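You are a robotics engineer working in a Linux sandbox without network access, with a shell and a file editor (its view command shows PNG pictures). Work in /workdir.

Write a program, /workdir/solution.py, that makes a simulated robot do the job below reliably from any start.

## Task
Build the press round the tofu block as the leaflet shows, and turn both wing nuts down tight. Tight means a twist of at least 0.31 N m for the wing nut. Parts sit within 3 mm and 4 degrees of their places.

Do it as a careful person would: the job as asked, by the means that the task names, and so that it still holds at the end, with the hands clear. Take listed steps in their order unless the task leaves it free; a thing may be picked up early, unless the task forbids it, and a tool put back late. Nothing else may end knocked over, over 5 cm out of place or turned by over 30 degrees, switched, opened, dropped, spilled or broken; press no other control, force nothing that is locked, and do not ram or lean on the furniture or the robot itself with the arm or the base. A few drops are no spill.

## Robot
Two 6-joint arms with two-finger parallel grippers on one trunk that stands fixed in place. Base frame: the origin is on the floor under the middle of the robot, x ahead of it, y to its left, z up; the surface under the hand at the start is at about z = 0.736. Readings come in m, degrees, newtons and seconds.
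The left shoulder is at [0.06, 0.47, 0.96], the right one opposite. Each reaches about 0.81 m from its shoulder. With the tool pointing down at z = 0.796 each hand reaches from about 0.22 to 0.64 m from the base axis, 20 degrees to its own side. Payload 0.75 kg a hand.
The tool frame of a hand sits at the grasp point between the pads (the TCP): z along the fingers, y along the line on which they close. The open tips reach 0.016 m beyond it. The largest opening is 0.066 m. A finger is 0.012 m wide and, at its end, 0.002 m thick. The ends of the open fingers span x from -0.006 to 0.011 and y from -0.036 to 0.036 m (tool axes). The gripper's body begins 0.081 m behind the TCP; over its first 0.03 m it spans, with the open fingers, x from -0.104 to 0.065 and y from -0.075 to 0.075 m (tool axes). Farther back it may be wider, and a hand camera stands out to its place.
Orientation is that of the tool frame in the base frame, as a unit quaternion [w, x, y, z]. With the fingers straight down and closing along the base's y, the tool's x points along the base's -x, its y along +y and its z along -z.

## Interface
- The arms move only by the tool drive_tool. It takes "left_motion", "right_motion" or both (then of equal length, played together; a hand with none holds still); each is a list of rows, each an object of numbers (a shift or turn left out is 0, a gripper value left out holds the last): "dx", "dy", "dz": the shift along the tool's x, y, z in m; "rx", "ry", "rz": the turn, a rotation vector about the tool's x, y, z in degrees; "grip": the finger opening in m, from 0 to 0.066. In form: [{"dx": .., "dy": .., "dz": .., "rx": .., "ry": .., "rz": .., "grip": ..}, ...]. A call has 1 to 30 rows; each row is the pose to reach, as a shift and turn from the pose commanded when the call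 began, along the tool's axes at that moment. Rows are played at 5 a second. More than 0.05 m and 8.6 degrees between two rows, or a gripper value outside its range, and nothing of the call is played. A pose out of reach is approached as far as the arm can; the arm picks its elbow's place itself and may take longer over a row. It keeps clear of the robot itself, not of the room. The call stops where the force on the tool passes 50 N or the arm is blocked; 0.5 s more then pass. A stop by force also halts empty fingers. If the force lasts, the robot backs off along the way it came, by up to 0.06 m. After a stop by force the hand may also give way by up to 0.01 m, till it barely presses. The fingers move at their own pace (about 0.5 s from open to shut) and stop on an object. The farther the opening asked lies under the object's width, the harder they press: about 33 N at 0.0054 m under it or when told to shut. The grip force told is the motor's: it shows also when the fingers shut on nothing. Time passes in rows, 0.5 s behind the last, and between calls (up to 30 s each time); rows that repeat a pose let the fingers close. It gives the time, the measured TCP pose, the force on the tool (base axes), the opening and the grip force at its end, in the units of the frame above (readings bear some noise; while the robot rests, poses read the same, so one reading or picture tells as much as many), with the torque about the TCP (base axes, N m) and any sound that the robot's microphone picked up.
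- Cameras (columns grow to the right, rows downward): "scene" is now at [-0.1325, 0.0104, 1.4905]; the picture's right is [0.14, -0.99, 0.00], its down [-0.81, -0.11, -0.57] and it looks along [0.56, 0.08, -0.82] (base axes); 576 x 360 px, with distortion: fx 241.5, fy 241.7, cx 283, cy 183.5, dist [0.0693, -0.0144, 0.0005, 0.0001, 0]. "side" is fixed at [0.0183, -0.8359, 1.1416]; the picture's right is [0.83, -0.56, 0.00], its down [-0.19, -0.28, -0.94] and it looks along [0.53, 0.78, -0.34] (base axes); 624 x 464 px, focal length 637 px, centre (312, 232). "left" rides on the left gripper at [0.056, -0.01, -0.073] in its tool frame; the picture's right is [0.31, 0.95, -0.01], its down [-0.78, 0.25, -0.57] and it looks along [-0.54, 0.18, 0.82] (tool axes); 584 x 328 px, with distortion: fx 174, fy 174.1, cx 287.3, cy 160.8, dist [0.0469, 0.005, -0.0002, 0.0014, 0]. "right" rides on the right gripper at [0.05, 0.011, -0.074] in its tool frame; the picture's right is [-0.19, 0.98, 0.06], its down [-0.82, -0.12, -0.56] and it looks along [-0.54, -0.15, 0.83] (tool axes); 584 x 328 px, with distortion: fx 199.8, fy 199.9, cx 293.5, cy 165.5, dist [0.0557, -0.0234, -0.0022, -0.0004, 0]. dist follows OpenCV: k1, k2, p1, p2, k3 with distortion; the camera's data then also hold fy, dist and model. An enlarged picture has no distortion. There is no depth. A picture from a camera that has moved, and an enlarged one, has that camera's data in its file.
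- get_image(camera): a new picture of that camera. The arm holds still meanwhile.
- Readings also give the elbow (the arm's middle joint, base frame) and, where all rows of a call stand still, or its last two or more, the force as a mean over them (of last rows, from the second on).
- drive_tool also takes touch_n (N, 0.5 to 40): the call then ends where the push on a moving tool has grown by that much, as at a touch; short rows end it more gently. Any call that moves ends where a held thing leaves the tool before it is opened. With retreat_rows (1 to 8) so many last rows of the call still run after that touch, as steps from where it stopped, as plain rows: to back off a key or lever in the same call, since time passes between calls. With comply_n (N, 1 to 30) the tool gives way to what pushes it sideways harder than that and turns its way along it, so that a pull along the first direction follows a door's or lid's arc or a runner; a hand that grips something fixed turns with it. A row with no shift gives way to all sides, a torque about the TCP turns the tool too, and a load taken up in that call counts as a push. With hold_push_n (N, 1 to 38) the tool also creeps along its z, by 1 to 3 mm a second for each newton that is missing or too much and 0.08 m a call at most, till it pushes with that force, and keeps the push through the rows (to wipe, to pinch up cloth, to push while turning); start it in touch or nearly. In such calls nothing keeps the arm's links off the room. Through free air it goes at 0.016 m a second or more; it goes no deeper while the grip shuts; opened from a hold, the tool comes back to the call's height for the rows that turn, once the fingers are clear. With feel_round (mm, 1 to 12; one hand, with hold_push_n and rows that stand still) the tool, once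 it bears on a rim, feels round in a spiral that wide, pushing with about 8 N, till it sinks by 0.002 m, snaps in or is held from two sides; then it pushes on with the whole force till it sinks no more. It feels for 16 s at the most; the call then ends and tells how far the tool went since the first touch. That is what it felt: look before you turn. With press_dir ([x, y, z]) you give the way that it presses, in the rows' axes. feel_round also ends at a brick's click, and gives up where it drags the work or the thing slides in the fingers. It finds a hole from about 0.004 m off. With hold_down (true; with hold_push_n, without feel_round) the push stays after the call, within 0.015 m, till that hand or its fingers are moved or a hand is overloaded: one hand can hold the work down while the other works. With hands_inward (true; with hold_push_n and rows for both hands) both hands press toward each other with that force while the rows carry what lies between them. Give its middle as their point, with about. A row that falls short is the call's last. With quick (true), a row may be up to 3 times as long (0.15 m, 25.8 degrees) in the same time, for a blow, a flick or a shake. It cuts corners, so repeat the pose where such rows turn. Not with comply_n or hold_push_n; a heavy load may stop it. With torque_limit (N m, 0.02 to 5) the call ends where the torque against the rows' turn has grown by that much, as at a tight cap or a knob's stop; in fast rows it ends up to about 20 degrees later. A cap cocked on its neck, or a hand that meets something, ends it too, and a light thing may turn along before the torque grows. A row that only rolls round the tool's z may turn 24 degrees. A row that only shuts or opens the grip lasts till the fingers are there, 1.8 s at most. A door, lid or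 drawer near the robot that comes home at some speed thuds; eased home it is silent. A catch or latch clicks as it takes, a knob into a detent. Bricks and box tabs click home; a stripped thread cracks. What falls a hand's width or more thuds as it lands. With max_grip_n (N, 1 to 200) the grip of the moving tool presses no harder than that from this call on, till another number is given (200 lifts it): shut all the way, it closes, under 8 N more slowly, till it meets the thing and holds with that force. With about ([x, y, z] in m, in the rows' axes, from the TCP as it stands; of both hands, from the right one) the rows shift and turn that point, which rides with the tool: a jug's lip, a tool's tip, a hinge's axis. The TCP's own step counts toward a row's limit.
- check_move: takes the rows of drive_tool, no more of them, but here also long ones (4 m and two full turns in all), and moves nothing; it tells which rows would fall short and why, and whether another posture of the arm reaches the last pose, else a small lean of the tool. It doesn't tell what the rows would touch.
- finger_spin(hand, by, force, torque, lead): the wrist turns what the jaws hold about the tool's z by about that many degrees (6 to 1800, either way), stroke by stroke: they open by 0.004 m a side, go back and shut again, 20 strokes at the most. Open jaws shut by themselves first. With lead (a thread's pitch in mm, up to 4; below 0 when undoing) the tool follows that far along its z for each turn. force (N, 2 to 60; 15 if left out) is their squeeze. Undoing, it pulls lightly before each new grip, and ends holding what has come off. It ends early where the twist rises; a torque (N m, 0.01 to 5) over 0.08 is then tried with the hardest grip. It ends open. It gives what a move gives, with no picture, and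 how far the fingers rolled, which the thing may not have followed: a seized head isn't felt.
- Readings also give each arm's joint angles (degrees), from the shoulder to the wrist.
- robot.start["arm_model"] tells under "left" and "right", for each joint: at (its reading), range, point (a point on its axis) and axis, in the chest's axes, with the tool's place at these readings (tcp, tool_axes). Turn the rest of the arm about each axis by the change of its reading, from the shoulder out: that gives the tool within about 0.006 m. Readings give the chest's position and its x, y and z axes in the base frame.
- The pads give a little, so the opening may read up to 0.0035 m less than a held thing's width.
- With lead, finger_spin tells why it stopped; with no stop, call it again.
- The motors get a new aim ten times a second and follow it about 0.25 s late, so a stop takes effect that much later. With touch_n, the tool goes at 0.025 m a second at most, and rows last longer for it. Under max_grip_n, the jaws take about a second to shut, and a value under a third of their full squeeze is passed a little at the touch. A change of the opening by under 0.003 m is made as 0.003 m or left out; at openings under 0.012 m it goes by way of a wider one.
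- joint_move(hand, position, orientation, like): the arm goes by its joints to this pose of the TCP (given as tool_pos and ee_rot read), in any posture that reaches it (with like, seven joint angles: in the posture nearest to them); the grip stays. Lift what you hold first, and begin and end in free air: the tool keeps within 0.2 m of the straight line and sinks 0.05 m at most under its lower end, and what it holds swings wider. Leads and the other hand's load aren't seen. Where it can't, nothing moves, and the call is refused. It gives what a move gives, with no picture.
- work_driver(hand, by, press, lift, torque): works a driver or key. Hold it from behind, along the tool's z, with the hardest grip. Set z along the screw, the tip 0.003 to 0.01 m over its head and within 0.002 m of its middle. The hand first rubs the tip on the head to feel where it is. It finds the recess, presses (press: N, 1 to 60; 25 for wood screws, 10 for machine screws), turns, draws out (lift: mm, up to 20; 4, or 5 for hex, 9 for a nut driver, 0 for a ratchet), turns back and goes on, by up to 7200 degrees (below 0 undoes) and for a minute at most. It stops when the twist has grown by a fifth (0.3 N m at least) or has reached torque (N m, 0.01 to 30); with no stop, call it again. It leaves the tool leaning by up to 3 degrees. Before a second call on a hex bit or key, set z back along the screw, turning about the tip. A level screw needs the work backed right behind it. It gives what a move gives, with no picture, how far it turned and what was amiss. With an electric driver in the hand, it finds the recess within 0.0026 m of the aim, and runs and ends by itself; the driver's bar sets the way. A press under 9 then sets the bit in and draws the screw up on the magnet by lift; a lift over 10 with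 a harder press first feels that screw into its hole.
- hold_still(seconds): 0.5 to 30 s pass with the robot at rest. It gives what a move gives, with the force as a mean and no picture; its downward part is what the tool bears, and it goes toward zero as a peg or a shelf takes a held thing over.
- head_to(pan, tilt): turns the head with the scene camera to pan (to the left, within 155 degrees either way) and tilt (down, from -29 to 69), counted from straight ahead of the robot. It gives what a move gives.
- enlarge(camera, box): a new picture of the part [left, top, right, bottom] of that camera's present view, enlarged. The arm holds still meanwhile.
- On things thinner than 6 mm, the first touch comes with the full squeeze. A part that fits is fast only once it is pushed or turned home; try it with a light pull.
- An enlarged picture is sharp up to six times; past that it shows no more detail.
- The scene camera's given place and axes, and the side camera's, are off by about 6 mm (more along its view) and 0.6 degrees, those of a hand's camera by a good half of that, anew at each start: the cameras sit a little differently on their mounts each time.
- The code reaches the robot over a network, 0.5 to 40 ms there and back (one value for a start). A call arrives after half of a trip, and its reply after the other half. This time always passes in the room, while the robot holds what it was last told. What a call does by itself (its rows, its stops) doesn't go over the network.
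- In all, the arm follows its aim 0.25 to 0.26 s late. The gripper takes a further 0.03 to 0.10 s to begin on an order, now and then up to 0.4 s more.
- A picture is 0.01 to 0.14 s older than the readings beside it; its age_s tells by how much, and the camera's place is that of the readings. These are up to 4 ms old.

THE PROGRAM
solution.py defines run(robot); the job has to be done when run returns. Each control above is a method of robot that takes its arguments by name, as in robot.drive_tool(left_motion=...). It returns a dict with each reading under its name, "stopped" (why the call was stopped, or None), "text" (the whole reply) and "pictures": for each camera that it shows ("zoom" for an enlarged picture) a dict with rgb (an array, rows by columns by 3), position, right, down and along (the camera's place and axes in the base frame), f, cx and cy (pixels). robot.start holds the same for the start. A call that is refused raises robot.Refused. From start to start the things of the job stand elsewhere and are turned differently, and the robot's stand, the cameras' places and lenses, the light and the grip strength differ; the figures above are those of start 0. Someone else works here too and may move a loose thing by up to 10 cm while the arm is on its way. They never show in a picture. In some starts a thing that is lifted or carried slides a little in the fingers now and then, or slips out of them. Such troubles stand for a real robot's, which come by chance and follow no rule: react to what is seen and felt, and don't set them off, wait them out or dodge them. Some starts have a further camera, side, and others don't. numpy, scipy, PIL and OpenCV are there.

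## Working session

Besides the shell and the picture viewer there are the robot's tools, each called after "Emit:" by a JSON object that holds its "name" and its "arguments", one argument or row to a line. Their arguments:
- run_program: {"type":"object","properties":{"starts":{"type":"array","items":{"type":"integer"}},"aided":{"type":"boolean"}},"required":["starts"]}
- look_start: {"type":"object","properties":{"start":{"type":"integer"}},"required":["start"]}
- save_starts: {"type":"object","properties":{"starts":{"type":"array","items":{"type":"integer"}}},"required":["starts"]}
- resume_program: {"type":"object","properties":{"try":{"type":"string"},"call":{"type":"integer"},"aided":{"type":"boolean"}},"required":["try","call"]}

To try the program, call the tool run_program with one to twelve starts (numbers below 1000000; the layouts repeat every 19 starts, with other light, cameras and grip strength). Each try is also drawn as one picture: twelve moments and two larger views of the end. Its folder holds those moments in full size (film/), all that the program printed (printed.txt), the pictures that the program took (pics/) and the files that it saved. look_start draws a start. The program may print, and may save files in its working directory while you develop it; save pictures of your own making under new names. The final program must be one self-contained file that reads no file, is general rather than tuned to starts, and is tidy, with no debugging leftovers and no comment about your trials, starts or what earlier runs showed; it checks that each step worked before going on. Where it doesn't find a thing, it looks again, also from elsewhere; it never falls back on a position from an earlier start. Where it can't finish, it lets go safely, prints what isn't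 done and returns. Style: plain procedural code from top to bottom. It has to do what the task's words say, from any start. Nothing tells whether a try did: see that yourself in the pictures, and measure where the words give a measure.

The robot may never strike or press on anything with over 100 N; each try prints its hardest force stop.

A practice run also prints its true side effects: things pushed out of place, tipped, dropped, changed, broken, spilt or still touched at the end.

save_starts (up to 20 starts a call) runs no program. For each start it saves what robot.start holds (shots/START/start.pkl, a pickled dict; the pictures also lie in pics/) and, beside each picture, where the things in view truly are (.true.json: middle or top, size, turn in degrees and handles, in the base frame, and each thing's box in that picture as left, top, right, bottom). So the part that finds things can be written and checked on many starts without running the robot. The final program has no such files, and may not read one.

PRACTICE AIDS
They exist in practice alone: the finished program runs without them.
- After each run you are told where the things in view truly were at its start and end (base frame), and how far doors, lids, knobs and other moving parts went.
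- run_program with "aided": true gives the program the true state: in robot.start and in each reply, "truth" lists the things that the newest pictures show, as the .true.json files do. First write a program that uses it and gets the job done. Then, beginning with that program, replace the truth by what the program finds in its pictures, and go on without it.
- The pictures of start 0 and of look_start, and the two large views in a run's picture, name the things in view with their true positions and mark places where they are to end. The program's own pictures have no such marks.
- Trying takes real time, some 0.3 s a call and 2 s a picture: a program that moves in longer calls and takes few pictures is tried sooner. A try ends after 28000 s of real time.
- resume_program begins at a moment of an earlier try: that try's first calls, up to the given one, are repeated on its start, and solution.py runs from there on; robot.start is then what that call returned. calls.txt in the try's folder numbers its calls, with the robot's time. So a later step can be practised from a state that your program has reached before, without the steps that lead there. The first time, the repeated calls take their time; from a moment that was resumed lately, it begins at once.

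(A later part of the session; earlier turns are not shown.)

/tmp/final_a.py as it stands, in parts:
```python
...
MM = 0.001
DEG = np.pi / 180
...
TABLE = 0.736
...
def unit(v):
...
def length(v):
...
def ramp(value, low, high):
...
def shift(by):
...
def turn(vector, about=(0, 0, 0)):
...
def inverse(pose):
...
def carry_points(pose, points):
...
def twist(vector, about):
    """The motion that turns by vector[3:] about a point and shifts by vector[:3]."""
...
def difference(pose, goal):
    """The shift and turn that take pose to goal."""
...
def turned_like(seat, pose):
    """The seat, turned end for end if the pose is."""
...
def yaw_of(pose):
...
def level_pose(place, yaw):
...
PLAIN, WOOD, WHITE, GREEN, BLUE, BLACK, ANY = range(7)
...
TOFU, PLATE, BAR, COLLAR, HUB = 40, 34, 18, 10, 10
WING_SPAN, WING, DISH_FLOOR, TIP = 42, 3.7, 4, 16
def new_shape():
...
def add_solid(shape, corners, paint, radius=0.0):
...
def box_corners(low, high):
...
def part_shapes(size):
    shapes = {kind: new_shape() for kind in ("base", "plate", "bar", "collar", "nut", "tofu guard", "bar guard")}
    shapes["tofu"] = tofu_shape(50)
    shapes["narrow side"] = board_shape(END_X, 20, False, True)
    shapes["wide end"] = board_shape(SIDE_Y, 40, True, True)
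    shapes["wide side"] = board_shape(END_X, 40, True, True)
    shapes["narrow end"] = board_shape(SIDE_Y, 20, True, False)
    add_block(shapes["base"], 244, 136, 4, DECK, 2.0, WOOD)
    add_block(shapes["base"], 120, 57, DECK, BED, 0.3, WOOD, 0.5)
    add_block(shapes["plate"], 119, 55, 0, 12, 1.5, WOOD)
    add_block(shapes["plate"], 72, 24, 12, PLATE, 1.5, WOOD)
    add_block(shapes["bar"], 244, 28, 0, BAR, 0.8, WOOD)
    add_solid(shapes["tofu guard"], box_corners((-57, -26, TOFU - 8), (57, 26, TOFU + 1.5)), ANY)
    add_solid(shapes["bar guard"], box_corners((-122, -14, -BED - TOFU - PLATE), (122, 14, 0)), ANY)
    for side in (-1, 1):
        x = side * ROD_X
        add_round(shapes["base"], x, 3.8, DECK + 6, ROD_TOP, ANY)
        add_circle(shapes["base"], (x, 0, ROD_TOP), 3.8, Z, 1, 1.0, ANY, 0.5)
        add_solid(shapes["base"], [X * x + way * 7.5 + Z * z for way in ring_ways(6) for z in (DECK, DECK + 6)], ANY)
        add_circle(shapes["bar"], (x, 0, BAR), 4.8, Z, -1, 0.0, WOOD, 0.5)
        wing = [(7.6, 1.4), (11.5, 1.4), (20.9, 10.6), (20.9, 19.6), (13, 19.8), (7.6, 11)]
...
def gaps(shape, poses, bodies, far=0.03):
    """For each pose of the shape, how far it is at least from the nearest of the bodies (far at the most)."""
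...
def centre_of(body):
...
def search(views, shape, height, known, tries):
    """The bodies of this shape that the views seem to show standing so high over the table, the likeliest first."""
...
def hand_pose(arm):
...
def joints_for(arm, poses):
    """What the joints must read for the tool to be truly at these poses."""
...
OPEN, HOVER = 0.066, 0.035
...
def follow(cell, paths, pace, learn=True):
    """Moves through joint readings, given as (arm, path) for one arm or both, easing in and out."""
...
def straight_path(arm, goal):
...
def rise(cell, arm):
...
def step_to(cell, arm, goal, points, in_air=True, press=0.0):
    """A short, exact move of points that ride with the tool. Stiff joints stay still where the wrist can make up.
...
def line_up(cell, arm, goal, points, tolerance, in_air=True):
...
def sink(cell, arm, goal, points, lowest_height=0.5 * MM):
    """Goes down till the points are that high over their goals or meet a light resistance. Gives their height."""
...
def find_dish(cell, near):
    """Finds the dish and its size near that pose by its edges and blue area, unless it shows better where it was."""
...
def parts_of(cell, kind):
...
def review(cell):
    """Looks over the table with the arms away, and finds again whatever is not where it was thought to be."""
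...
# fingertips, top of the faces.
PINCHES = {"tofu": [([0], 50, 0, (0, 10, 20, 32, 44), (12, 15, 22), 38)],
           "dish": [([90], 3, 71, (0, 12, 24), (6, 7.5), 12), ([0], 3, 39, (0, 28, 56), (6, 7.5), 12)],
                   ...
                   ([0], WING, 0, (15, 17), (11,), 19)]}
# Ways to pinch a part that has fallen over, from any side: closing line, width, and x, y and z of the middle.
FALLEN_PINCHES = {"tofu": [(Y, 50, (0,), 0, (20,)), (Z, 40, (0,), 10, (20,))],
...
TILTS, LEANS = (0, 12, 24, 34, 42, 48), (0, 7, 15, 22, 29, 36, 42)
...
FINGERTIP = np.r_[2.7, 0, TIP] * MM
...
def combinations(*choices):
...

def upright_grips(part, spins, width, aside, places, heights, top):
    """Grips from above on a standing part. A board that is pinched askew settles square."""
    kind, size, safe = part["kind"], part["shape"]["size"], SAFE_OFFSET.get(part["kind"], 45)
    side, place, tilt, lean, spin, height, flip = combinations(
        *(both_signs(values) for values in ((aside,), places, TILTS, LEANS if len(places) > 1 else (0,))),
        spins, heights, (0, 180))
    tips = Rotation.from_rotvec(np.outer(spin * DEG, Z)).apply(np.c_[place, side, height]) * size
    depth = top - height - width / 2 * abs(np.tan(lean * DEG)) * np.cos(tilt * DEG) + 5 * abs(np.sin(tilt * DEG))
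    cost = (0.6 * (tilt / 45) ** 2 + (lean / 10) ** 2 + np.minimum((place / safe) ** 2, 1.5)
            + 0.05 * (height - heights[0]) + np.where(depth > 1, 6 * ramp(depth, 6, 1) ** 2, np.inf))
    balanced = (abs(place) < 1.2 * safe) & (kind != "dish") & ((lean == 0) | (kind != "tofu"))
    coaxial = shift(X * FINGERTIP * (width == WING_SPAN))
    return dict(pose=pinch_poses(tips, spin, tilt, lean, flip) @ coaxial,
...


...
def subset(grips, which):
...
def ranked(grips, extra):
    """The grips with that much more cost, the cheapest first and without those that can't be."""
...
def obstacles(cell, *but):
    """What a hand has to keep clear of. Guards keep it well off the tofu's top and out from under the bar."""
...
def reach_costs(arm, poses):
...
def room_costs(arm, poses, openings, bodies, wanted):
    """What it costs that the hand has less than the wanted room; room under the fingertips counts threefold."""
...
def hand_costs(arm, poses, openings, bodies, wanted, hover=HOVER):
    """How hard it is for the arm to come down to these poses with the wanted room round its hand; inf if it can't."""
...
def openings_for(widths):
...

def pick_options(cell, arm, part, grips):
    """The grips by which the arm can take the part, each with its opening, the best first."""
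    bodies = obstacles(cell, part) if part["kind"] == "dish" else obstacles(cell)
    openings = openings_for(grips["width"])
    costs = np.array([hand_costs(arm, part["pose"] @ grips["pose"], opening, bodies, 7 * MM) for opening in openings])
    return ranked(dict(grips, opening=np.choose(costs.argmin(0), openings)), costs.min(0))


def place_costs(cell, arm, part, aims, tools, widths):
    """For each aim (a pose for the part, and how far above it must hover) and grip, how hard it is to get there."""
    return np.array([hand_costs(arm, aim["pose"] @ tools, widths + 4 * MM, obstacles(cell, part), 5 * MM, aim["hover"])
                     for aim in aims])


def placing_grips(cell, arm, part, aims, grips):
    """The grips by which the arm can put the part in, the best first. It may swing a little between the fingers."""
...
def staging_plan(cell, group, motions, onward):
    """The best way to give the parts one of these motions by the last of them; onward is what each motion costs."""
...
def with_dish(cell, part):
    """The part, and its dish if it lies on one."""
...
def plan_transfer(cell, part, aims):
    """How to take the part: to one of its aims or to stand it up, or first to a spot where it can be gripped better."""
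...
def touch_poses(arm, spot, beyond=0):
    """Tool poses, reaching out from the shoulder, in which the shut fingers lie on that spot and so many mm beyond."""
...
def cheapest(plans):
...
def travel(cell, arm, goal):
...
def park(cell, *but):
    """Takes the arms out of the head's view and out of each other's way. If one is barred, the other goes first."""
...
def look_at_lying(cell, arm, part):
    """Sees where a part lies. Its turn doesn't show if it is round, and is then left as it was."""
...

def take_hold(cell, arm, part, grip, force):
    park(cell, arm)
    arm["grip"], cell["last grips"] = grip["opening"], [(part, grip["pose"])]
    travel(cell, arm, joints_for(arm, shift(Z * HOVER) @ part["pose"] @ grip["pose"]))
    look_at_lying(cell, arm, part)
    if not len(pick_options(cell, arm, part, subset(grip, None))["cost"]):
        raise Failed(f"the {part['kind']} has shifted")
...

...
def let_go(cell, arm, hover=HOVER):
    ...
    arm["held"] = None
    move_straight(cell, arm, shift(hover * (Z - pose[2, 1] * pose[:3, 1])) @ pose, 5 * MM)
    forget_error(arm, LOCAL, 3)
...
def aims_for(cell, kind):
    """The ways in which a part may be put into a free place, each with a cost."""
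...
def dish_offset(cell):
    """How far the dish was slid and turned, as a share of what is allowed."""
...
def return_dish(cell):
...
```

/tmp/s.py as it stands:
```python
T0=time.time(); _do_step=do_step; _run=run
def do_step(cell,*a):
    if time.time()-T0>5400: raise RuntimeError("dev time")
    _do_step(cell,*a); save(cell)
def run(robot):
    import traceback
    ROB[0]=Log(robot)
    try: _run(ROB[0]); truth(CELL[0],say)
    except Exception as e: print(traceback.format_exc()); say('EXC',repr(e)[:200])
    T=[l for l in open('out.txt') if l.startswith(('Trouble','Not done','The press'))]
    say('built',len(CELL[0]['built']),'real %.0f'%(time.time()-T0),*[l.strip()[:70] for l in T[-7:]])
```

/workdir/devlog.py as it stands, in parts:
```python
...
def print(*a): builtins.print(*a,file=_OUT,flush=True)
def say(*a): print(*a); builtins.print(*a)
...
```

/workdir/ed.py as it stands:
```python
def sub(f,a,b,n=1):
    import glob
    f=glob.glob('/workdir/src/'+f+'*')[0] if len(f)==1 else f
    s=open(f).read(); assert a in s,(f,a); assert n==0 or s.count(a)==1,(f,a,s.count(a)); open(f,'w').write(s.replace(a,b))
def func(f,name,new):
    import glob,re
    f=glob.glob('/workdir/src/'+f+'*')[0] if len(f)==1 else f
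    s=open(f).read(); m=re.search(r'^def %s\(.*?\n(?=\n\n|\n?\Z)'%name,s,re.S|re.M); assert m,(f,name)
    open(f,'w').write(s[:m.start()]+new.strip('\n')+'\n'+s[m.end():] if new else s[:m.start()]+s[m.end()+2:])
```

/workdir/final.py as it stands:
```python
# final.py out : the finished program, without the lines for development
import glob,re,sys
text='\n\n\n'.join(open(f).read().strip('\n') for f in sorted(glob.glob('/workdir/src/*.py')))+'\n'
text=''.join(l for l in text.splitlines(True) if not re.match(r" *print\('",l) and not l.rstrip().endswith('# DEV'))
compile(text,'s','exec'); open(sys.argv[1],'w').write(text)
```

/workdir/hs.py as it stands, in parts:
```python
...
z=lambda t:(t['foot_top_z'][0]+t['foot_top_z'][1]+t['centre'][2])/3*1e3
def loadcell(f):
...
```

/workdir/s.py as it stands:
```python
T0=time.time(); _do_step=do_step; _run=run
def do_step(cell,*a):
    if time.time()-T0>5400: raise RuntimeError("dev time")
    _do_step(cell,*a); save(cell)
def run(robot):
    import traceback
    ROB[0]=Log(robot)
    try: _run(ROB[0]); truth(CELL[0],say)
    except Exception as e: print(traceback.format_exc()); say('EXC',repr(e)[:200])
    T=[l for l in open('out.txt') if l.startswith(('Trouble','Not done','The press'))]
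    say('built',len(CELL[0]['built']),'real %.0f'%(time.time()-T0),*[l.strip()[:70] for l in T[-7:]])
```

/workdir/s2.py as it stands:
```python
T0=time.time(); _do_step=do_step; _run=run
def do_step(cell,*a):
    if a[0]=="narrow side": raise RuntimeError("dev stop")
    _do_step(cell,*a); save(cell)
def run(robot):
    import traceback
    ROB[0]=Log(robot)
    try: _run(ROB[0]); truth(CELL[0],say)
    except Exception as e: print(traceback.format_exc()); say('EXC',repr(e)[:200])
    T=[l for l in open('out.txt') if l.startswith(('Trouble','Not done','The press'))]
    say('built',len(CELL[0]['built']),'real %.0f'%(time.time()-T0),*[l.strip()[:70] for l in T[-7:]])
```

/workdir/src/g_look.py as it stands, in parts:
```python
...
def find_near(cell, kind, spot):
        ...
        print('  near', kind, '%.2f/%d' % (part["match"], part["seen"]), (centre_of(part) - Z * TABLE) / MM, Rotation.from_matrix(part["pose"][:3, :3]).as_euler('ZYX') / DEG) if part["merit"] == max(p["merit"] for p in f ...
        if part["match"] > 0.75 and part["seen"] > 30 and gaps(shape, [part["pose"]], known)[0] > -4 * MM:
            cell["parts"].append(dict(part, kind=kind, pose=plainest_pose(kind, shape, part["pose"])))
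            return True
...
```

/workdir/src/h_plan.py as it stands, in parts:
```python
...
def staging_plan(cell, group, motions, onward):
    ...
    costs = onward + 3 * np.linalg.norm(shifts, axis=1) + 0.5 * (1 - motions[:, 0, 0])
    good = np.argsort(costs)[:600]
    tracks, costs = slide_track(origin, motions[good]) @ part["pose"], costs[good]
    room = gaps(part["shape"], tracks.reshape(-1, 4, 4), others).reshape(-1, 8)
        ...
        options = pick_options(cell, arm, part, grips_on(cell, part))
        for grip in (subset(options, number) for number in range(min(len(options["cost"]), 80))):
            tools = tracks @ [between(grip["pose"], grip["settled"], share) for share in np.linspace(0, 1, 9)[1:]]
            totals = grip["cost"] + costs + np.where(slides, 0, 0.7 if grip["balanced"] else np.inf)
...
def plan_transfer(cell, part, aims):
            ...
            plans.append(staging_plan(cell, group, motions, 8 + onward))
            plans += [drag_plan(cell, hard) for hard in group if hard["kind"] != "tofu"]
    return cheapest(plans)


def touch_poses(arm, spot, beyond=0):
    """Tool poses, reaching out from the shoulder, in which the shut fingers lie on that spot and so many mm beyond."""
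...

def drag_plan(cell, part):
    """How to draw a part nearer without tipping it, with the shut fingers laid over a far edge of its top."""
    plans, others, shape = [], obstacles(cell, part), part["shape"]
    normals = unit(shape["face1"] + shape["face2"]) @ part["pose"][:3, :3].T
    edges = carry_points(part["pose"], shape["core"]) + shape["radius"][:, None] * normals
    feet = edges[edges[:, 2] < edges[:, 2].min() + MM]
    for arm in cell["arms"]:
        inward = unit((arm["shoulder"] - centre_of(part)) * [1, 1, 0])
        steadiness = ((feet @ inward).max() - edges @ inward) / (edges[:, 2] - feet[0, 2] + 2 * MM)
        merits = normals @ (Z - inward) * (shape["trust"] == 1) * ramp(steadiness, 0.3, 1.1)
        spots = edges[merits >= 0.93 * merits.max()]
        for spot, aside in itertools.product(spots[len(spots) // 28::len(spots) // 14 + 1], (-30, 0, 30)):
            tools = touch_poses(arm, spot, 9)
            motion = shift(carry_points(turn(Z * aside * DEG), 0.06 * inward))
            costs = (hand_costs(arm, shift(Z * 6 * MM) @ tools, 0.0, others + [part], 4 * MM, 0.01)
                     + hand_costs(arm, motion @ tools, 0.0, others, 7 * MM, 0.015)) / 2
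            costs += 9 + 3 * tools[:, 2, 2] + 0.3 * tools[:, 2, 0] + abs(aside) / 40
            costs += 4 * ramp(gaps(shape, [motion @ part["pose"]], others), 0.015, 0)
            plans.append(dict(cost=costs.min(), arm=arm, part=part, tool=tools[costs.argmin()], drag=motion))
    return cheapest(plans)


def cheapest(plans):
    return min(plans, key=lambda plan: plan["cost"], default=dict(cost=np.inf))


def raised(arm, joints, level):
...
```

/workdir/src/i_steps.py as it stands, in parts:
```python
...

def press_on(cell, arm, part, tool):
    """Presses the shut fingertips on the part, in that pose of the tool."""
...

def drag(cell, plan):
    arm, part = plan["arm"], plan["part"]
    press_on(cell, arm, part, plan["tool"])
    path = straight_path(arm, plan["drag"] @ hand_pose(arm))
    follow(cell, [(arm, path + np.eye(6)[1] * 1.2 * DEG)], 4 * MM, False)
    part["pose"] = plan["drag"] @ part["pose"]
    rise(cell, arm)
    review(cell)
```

```bash
cd /workdir && export PYTHONPATH=$PYTHONPATH:/workdir && cat > /tmp/e.py <<'EOF'
from ed import *
sub('h','''        for grip in (subset(options, number) for number in range(min(len(options["cost"]), 80))):
''','''        reaching = (subset(options, number) for number, tool in enumerate(options["settled"])
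                    if np.isfinite(costs + reach_costs(arm, shift(Z * HOVER) @ tracks[:, -1] @ tool)).any())
        for grip in itertools.islice(reaching, 80):
''')
sub('h','''    good = np.argsort(costs)[:600]
''','''    good = np.argsort(costs)[:min(np.isfinite(costs).sum(), 600)]
''')
sub('h','''            plans += [drag_plan(cell, hard) for hard in group if hard["kind"] != "tofu"]
''','''            plans.append(drag_plan(cell, part))
''')
sub('h','def touch_poses(arm, spot, beyond=0):','def touch_poses(arm, spot, beyond):')
func('h','drag_plan','''
def drag_plan(cell, part):
    """How to draw a part nearer without tipping it, with the shut fingers laid over a far edge of its top.

    They must not press on the tofu, so they reach farther down behind it. Its dish comes along.
    """
    plans, group, shape, soft = [], with_dish(cell, part), part["shape"], part["kind"] == "tofu"
    others = obstacles(cell, *group)
    normals = unit(shape["face1"] + shape["face2"]) @ part["pose"][:3, :3].T
    edges = carry_points(part["pose"], shape["core"]) + shape["radius"][:, None] * normals
    feet = edges[edges[:, 2] < edges[:, 2].min() + MM]
    for arm in cell["arms"]:
        inward = unit((arm["shoulder"] - centre_of(part)) * [1, 1, 0])
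        steadiness = ((feet @ inward).max() - edges @ inward) / (edges[:, 2] - feet[0, 2] + 2 * MM)
        merits = normals @ (Z - inward) * (shape["trust"] == 1) * ramp(steadiness, 0.3, 1.1)
        spots = edges[merits >= 0.93 * merits.max()]
        for spot, aside in itertools.product(spots[len(spots) // 28::len(spots) // 14 + 1], (-30, 0, 30)):
            tools, way = touch_poses(arm, spot, 24 if soft else 9), carry_points(turn(Z * aside * DEG), inward)
            motion, lever = shift(0.06 * way), np.cross(spot - centre_of(part), way)[2]
            costs = (hand_costs(arm, shift(Z * 6 * MM) @ tools, 0.0, others + group, 4 * MM, 0.01)
                     + hand_costs(arm, motion @ tools, 0.0, others, 7 * MM, 0.015)) / 2
            costs += 9 + 3 * tools[:, 2, 2] + 0.3 * tools[:, 2, 0] + abs(aside) / 40 + soft * (1 + abs(lever) / 0.03)
            costs += 4 * ramp(gaps(group[-1]["shape"], [motion @ group[-1]["pose"]], others), 0.015, 0)
            plans.append(dict(cost=costs.min(), arm=arm, part=part, tool=tools[costs.argmin()], drag=motion))
    return cheapest(plans)
''')
func('i','press_on','')
func('i','drag','''
def drag(cell, plan):
    """Draws a part nearer with the shut fingers, which press on it unless it is the tofu."""
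    arm, part, hard = plan["arm"], plan["part"], plan["part"]["kind"] != "tofu"
    park(cell, arm)
    arm["grip"], touch = 0.0, inverse(part["pose"]) @ plan["tool"]
    cell["last grips"] = [(part, touch)]
    travel(cell, arm, joints_for(arm, shift(Z * 0.015) @ plan["tool"]))
    look_at_lying(cell, arm, part)
    goal = part["pose"] @ touch
    line_up(cell, arm, shift(Z * 7 * MM) @ goal, [FINGERTIP], 1.5 * MM)
    sink(cell, arm, goal, [FINGERTIP], -2 * MM if hard else 4 * MM)
    if hard:
        press = 0.027 * length((goal[:3, 3] - arm["shoulder"])[:2]) ** 2
        step_to(cell, arm, hand_pose(arm), [FINGERTIP], False, press)
    print('   pressing', difference(goal, hand_pose(arm)) / U6, cell['robot'].last[arm['side'] + '_contact_force'])
    path = straight_path(arm, plan["drag"] @ hand_pose(arm))
    follow(cell, [(arm, path + np.eye(6)[1] * 1.2 * DEG * hard)], 4 * MM, False)
    print('   dragged', difference(goal, hand_pose(arm)) / U6, cell['robot'].last[arm['side'] + '_contact_force'])
    for member in with_dish(cell, part):
        member.setdefault("home", member["pose"])
        member["pose"] = plan["drag"] @ member["pose"]
    rise(cell, arm)
    review(cell)
    if not hard and parts_of(cell, "tofu"):
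        find_dish(cell, parts_of(cell, "tofu")[0]["pose"])
''')
sub('g','''        if part["match"] > 0.75 and part["seen"] > 30 and gaps(shape, [part["pose"]], known)[0] > -4 * MM:
''','''        room = gaps(shape, [part["pose"]], [other for other in known if other["kind"] != "dish"])[0]
        if part["match"] > 0.75 and part["seen"] > 30 and room > -4 * MM:
''')
EOF
python /tmp/e.py && cat > mc.py <<'EOF'
# mc.py : Monte Carlo of tofu/dish placements for the planner
from hs import *
import time
np.set_printoptions(suppress=True, linewidth=200, precision=0)
def gd(g):
    P=g['pose']; z=P[:3,2]; return 'at %s tilt %.0f lean %.0f'%((carry_points(P,[.0027,0,.016])/MM).round(),np.arctan2(z[0],-z[2])/DEG,np.arcsin(z[1])/DEG)
def show(p):
    if not np.isfinite(p['cost']): return 'NONE'
    return '%s %.1f %s '%(p['part']['kind'],p['cost'],p['arm']['side'])+(gd(p['grip'])+(' to %s'%(p['spot'][:2,3]/MM) if 'spot' in p else '') if 'grip' in p else 'DRAG at %s slant %.0f by %s'%(carry_points(inverse(p['part']['pose'])@p['tool'],FINGERTIP)/MM,np.arccos(-p['tool'][2,2])/DEG,p['drag'][:2,3]/MM))
def back(c,dish,home):
    x, y, yaw = combinations(*[(-1, -0.5, 0, 0.5, 1)] * 3); home=turned_like(home,dish['pose'])
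    spots = np.array([twist(offset, home[:3, 3]) @ home for offset in np.c_[x, y, 0 * x, np.outer(yaw, Z) * 12] * 0.02])
    return staging_plan(c,[dish],spots@inverse(dish['pose']),x**2+y**2+yaw**2)
if __name__=='__main__':
    R=np.random.default_rng(int(sys.argv[1]))
    for k in range(int(sys.argv[2])):
        c=loadcell(['runs/047_start29/cell053.pkl','runs/047_start32/cell070.pkl'][k%2]); t=parts_of(c,'tofu')[0]; d=parts_of(c,'dish')[0]
        while k>1:
            d['pose']=level_pose((R.uniform(.64,.73),R.uniform(-.13,.04),TABLE),R.uniform(62,118)*DEG); off=np.r_[R.uniform(-14,14),R.uniform(-14,14),4]
            t['pose']=d['pose']@level_pose(off*MM,R.uniform(-6,6)*DEG)
            if gaps(t['shape'],[shift(Z*MM)@t['pose']],[d])[0]>0 and gaps(d['shape'],[d['pose']],obstacles(c,t,d))[0]>0.005: break
        t0=time.time(); p=plan_transfer(c,t,aims_for(c,'tofu')); t1=time.time()
        s='%s yaw %.0f in dish %s: %s (%.0fs)'%(t['pose'][:2,3]/MM,yaw_of(t['pose'])/DEG,(inverse(d['pose'])@t['pose'])[:2,3]/MM,show(p),t1-t0)
        home=d['pose']; d['pose']=p['spot'] if 'spot' in p else level_pose((.52,-.06,TABLE),60*DEG); c['parts']=[c['base'],d]
        print(s,'| back',show(back(c,d,home))[5:],'(%.0fs)'%(time.time()-t1),flush=True)
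EOF
timeout 560 python mc.py 0 16 | sed 's/\. / /g;s/  */ /g;s/\.\]/]/g'
```

```text
[683 -88] yaw 94 in dish [-8 2]: dish 11.6 right at [-54 38 7] tilt 24 lean -22 to [587 -71] (4s) | back 1.4 right at [-69 12 6] tilt 8 lean -34 to [686 -80] (2s)
[ 713 -103] yaw 97 in dish [ -6 -16]: dish 8.7 right at [-28 39 8] tilt 24 lean -22 to [518 -63] (3s) | back 1.2 right at [-72 12 6] tilt -0 lean -34 to [697 -98] (3s)
[684 17] yaw 112 in dish [-4 2]: dish 11.5 left at [54 38 7] tilt -24 lean -22 to [ 531 -121] (3s) | back 2.3 left at [27 38 7] tilt -42 lean 0 to [674 21] (3s)
[702 -62] yaw 85 in dish [11 -8]: dish 3.8 right at [-72 12 6] tilt 8 lean -34 to [519 -82] (2s) | back 1.5 right at [-72 24 6] tilt -0 lean -34 to [683 -73] (3s)
[682 -96] yaw 69 in dish [ 2 -6]: dish 6.3 right at [-69 23 7] tilt 10 lean -48 to [ 599 -123] (2s) | back 1.1 right at [-69 12 6] tilt -0 lean -34 to [676 -96] (1s)
[725 -52] yaw 108 in dish [-0 1]: NONE (2s) | back 6.4 right at [-72 12 8] tilt 18 lean -33 to [705 -62] (4s)
[714 28] yaw 82 in dish [ 1 -2]: NONE (2s) | back 3.7 left at [69 23 6] tilt -0 lean -34 to [692 37] (4s)
[704 -58] yaw 109 in dish [-12 10]: NONE (2s) | back 5.4 right at [-72 12 6] tilt 8 lean -34 to [688 -63] (4s)
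[648 -67] yaw 69 in dish [ 4 -6]: dish 4.9 right at [-69 23 6] tilt -0 lean -48 to [ 597 -124] (3s) | back 0.9 right at [-69 12 6] tilt -0 lean -34 to [641 -68] (1s)
[ 732 -119] yaw 110 in dish [-12 -3]: dish 17.4 right at [ 0 39 8] tilt 12 lean -36 to [557 -87] (2s) | back 2.2 right at [-72 24 8] tilt -0 lean -42 to [ 725 -108] (2s)
[701 -77] yaw 105 in dish [-1 0]: dish 13.3 right at [-27 38 7] tilt 24 lean -29 to [581 -74] (3s) | back 1.4 right at [-69 23 6] tilt -0 lean -42 to [701 -76] (2s)
[651 -23] yaw 79 in dish [ 9 -0]: dish 3.5 right at [-72 12 6] tilt 8 lean -34 to [ 550 -107] (2s) | back 1.4 right at [-72 0 6] tilt 8 lean -34 to [648 -32] (2s)
[704 2] yaw 70 in dish [ 3 -2]: dish 14.8 right at [-69 23 7] tilt 34 lean -29 to [ 601 -100] (3s) | back 5.1 right at [-69 23 7] tilt 22 lean -46 to [690 -11] (2s)
[703 -30] yaw 100 in dish [ 1 -1]: dish 12.3 left at [57 39 8] tilt -48 lean -22 to [529 -75] (2s) | back 3.4 right at [-72 24 6] tilt 8 lean -34 to [682 -40] (3s)
[703 10] yaw 101 in dish [-4 2]: NONE (2s) | back 4.1 left at [69 23 6] tilt -8 lean -34 to [684 23] (4s)
[669 -36] yaw 94 in dish [-4 4]: dish 6.4 right at [-72 24 6] tilt 8 lean -34 to [560 -98] (2s) | back 1.5 right at [-72 24 6] tilt -0 lean -34 to [662 -32] (2s)
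```

```bash
cd /workdir && export PYTHONPATH=$PYTHONPATH:/workdir && sed -n 1,40p src/e_kinematics.py; cat > /tmp/a.py <<'EOF'
from mc import *
np.set_printoptions(precision=1)
for f in ['runs/047_start29/cell053.pkl','runs/047_start32/cell070.pkl']:
    c=loadcell(f); t=parts_of(c,'tofu')[0]; d=parts_of(c,'dish')[0]; arm=c['arms'][1]
    print(show(drag_plan(c,t)),arm['error'][:3]/MM)
    spot=carry_points(t['pose'],np.r_[-45,-25,40]*c['size']); tools=touch_poses(arm,spot,24)[16:32]
    print(spot/MM); print(np.c_[np.arccos(-tools[:,2,2])/DEG,joints_for(arm,tools)/DEG,reach_costs(arm,tools),room_costs(arm,shift(Z*6*MM)@tools,np.zeros(16),[t],4*MM),carry_points(tools,FINGERTIP)/MM if 0 else (tools@np.r_[FINGERTIP,1])[:,:3]/MM][8:])
EOF
python /tmp/a.py
```

```text
# ---------------------------------------------------------------- the arms' kinematics
# Joints, in radians and with the same sense on both sides: waist, shoulder, elbow, forearm roll, wrist, hand roll.

UPPER_ARM, UPPER_ARM_LEAN, FOREARM, HAND = 0.30585, 11.22 * DEG, 0.3, 0.2
JOINT_AXES = np.array([Z, Y, Y, Z, Y, Z])
LOWEST = np.array([-150, -60, 26, -100, 14, -168]) * DEG
HIGHEST = np.array([150, 69, 150, 100, 120, 168]) * DEG
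MIDDLE = np.array([0.45, 0, TABLE])


def solve_joints(arm, poses):
    """The joints that give these tool poses. Out of reach, the elbow comes out below its limit."""
    axes = poses[..., :3, :3]
    wrist = poses[..., :3, 3] - HAND * axes[..., 2] - arm["shoulder"]
    span = np.linalg.norm(wrist, axis=-1)
    waist = np.arctan2(wrist[..., 1], wrist[..., 0])
    bend = np.arccos(np.clip((span ** 2 - UPPER_ARM ** 2 - FOREARM ** 2) / (2 * UPPER_ARM * FOREARM), -1, 1))
    upper = np.arccos(wrist[..., 2] / span) - np.arctan2(FOREARM * np.sin(bend), UPPER_ARM + FOREARM * np.cos(bend))
    forearm = Rotation.from_euler("ZY", np.stack([waist, upper + bend], -1)).as_matrix()
    rest = np.swapaxes(forearm, -1, -2) @ axes
    return np.stack([waist, upper - UPPER_ARM_LEAN, bend + UPPER_ARM_LEAN, np.arctan2(rest[..., 1, 2], rest[..., 0, 2]),
                     np.arccos(np.clip(rest[..., 2, 2], -1, 1)), np.arctan2(rest[..., 2, 1], -rest[..., 2, 0])], -1)


def arm_frames(arm, joints):
    """The frame behind each joint, and last the tool's."""
    elbow = UPPER_ARM * (np.sin(UPPER_ARM_LEAN) * X + np.cos(UPPER_ARM_LEAN) * Z)
    frames = [shift(arm["shoulder"])]
    for link, axis, angle in zip((0, 0, elbow, FOREARM * Z, 0, 0), JOINT_AXES, joints):
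        frames.append(frames[-1] @ shift(link) @ turn(axis * angle))
    return np.array(frames[1:] + [frames[-1] @ shift(HAND * Z)])


def within_limits(joints):
    return ((joints > LOWEST) & (joints < HIGHEST)).all(-1)


# ---------------------------------------------------------------- where a hand truly is
# An arm's error is a shift and turn of the whole arm, a stretch of the room, a shift of the tool, the joints' offsets,
# a wobble of two wrist joints, and a remainder that holds only near the present pose. A Kalman filter follows it.
NONE [ 6.5 -7.6 -7.6]
[ 714.2 -134.2  783.3]
[[  39.    28.6   80.    11.2   -1.9   51.     0.8    inf    0.   734.4 -123.8  770.8]
 [  39.    28.6   80.2   11.2   -2.    50.9 -179.1    inf    0.   737.2 -122.3  773.3]
 [  45.    28.6   79.2   15.3   -2.2   41.7    1.     inf    0.   735.5 -123.2  773.2]
 [  45.    28.6   76.8   20.6   -2.4   39.  -178.8    inf    0.   738.  -121.9  776.1]
 [  52.    28.6   69.8   37.7   -3.3   21.7    2.2    inf    0.   736.4 -122.8  776.2]
 [  52.    28.6   69.4   38.8   -3.7   21.1 -177.4    inf    0.   738.6 -121.6  779.4]
 [  58.    28.6   67.4   45.8   -6.7   10.     5.6    inf    0.   736.9 -122.5  778.8]
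 [  58.    28.7   67.3   46.5   -7.6    9.6 -173.5    inf    0.   738.8 -121.5  782.3]]
NONE [  2.5  -4.2 -14.3]
[ 741.7 -142.   777.5]
[[  39.    26.6   79.8   11.5   -1.8   50.5    0.3    inf    0.   762.2 -132.2  765. ]
 [  39.    26.6   80.    11.5   -1.9   50.5 -179.6    inf    0.   765.  -130.8  767.6]
 [  45.    26.6   81.    11.5   -1.9   43.4    0.4    inf    0.   763.2 -131.7  767.4]
 [  45.    26.6   81.2   11.5   -2.    43.3 -179.5    inf    0.   765.8 -130.4  770.3]
 [  52.    26.6   82.6   11.5   -2.1   34.8    0.6    inf    0.   764.2 -131.2  770.4]
 [  52.    26.6   82.8   11.5   -2.2   34.6 -179.3    inf    0.   766.4 -130.1  773.6]
 [  58.    26.6   76.9   26.2   -2.7   19.7    1.2    inf    0.   764.7 -131.   773.1]
 [  58.    26.6   76.3   27.8   -3.1   18.8 -178.5    inf    0.   766.7 -130.   776.5]]
```

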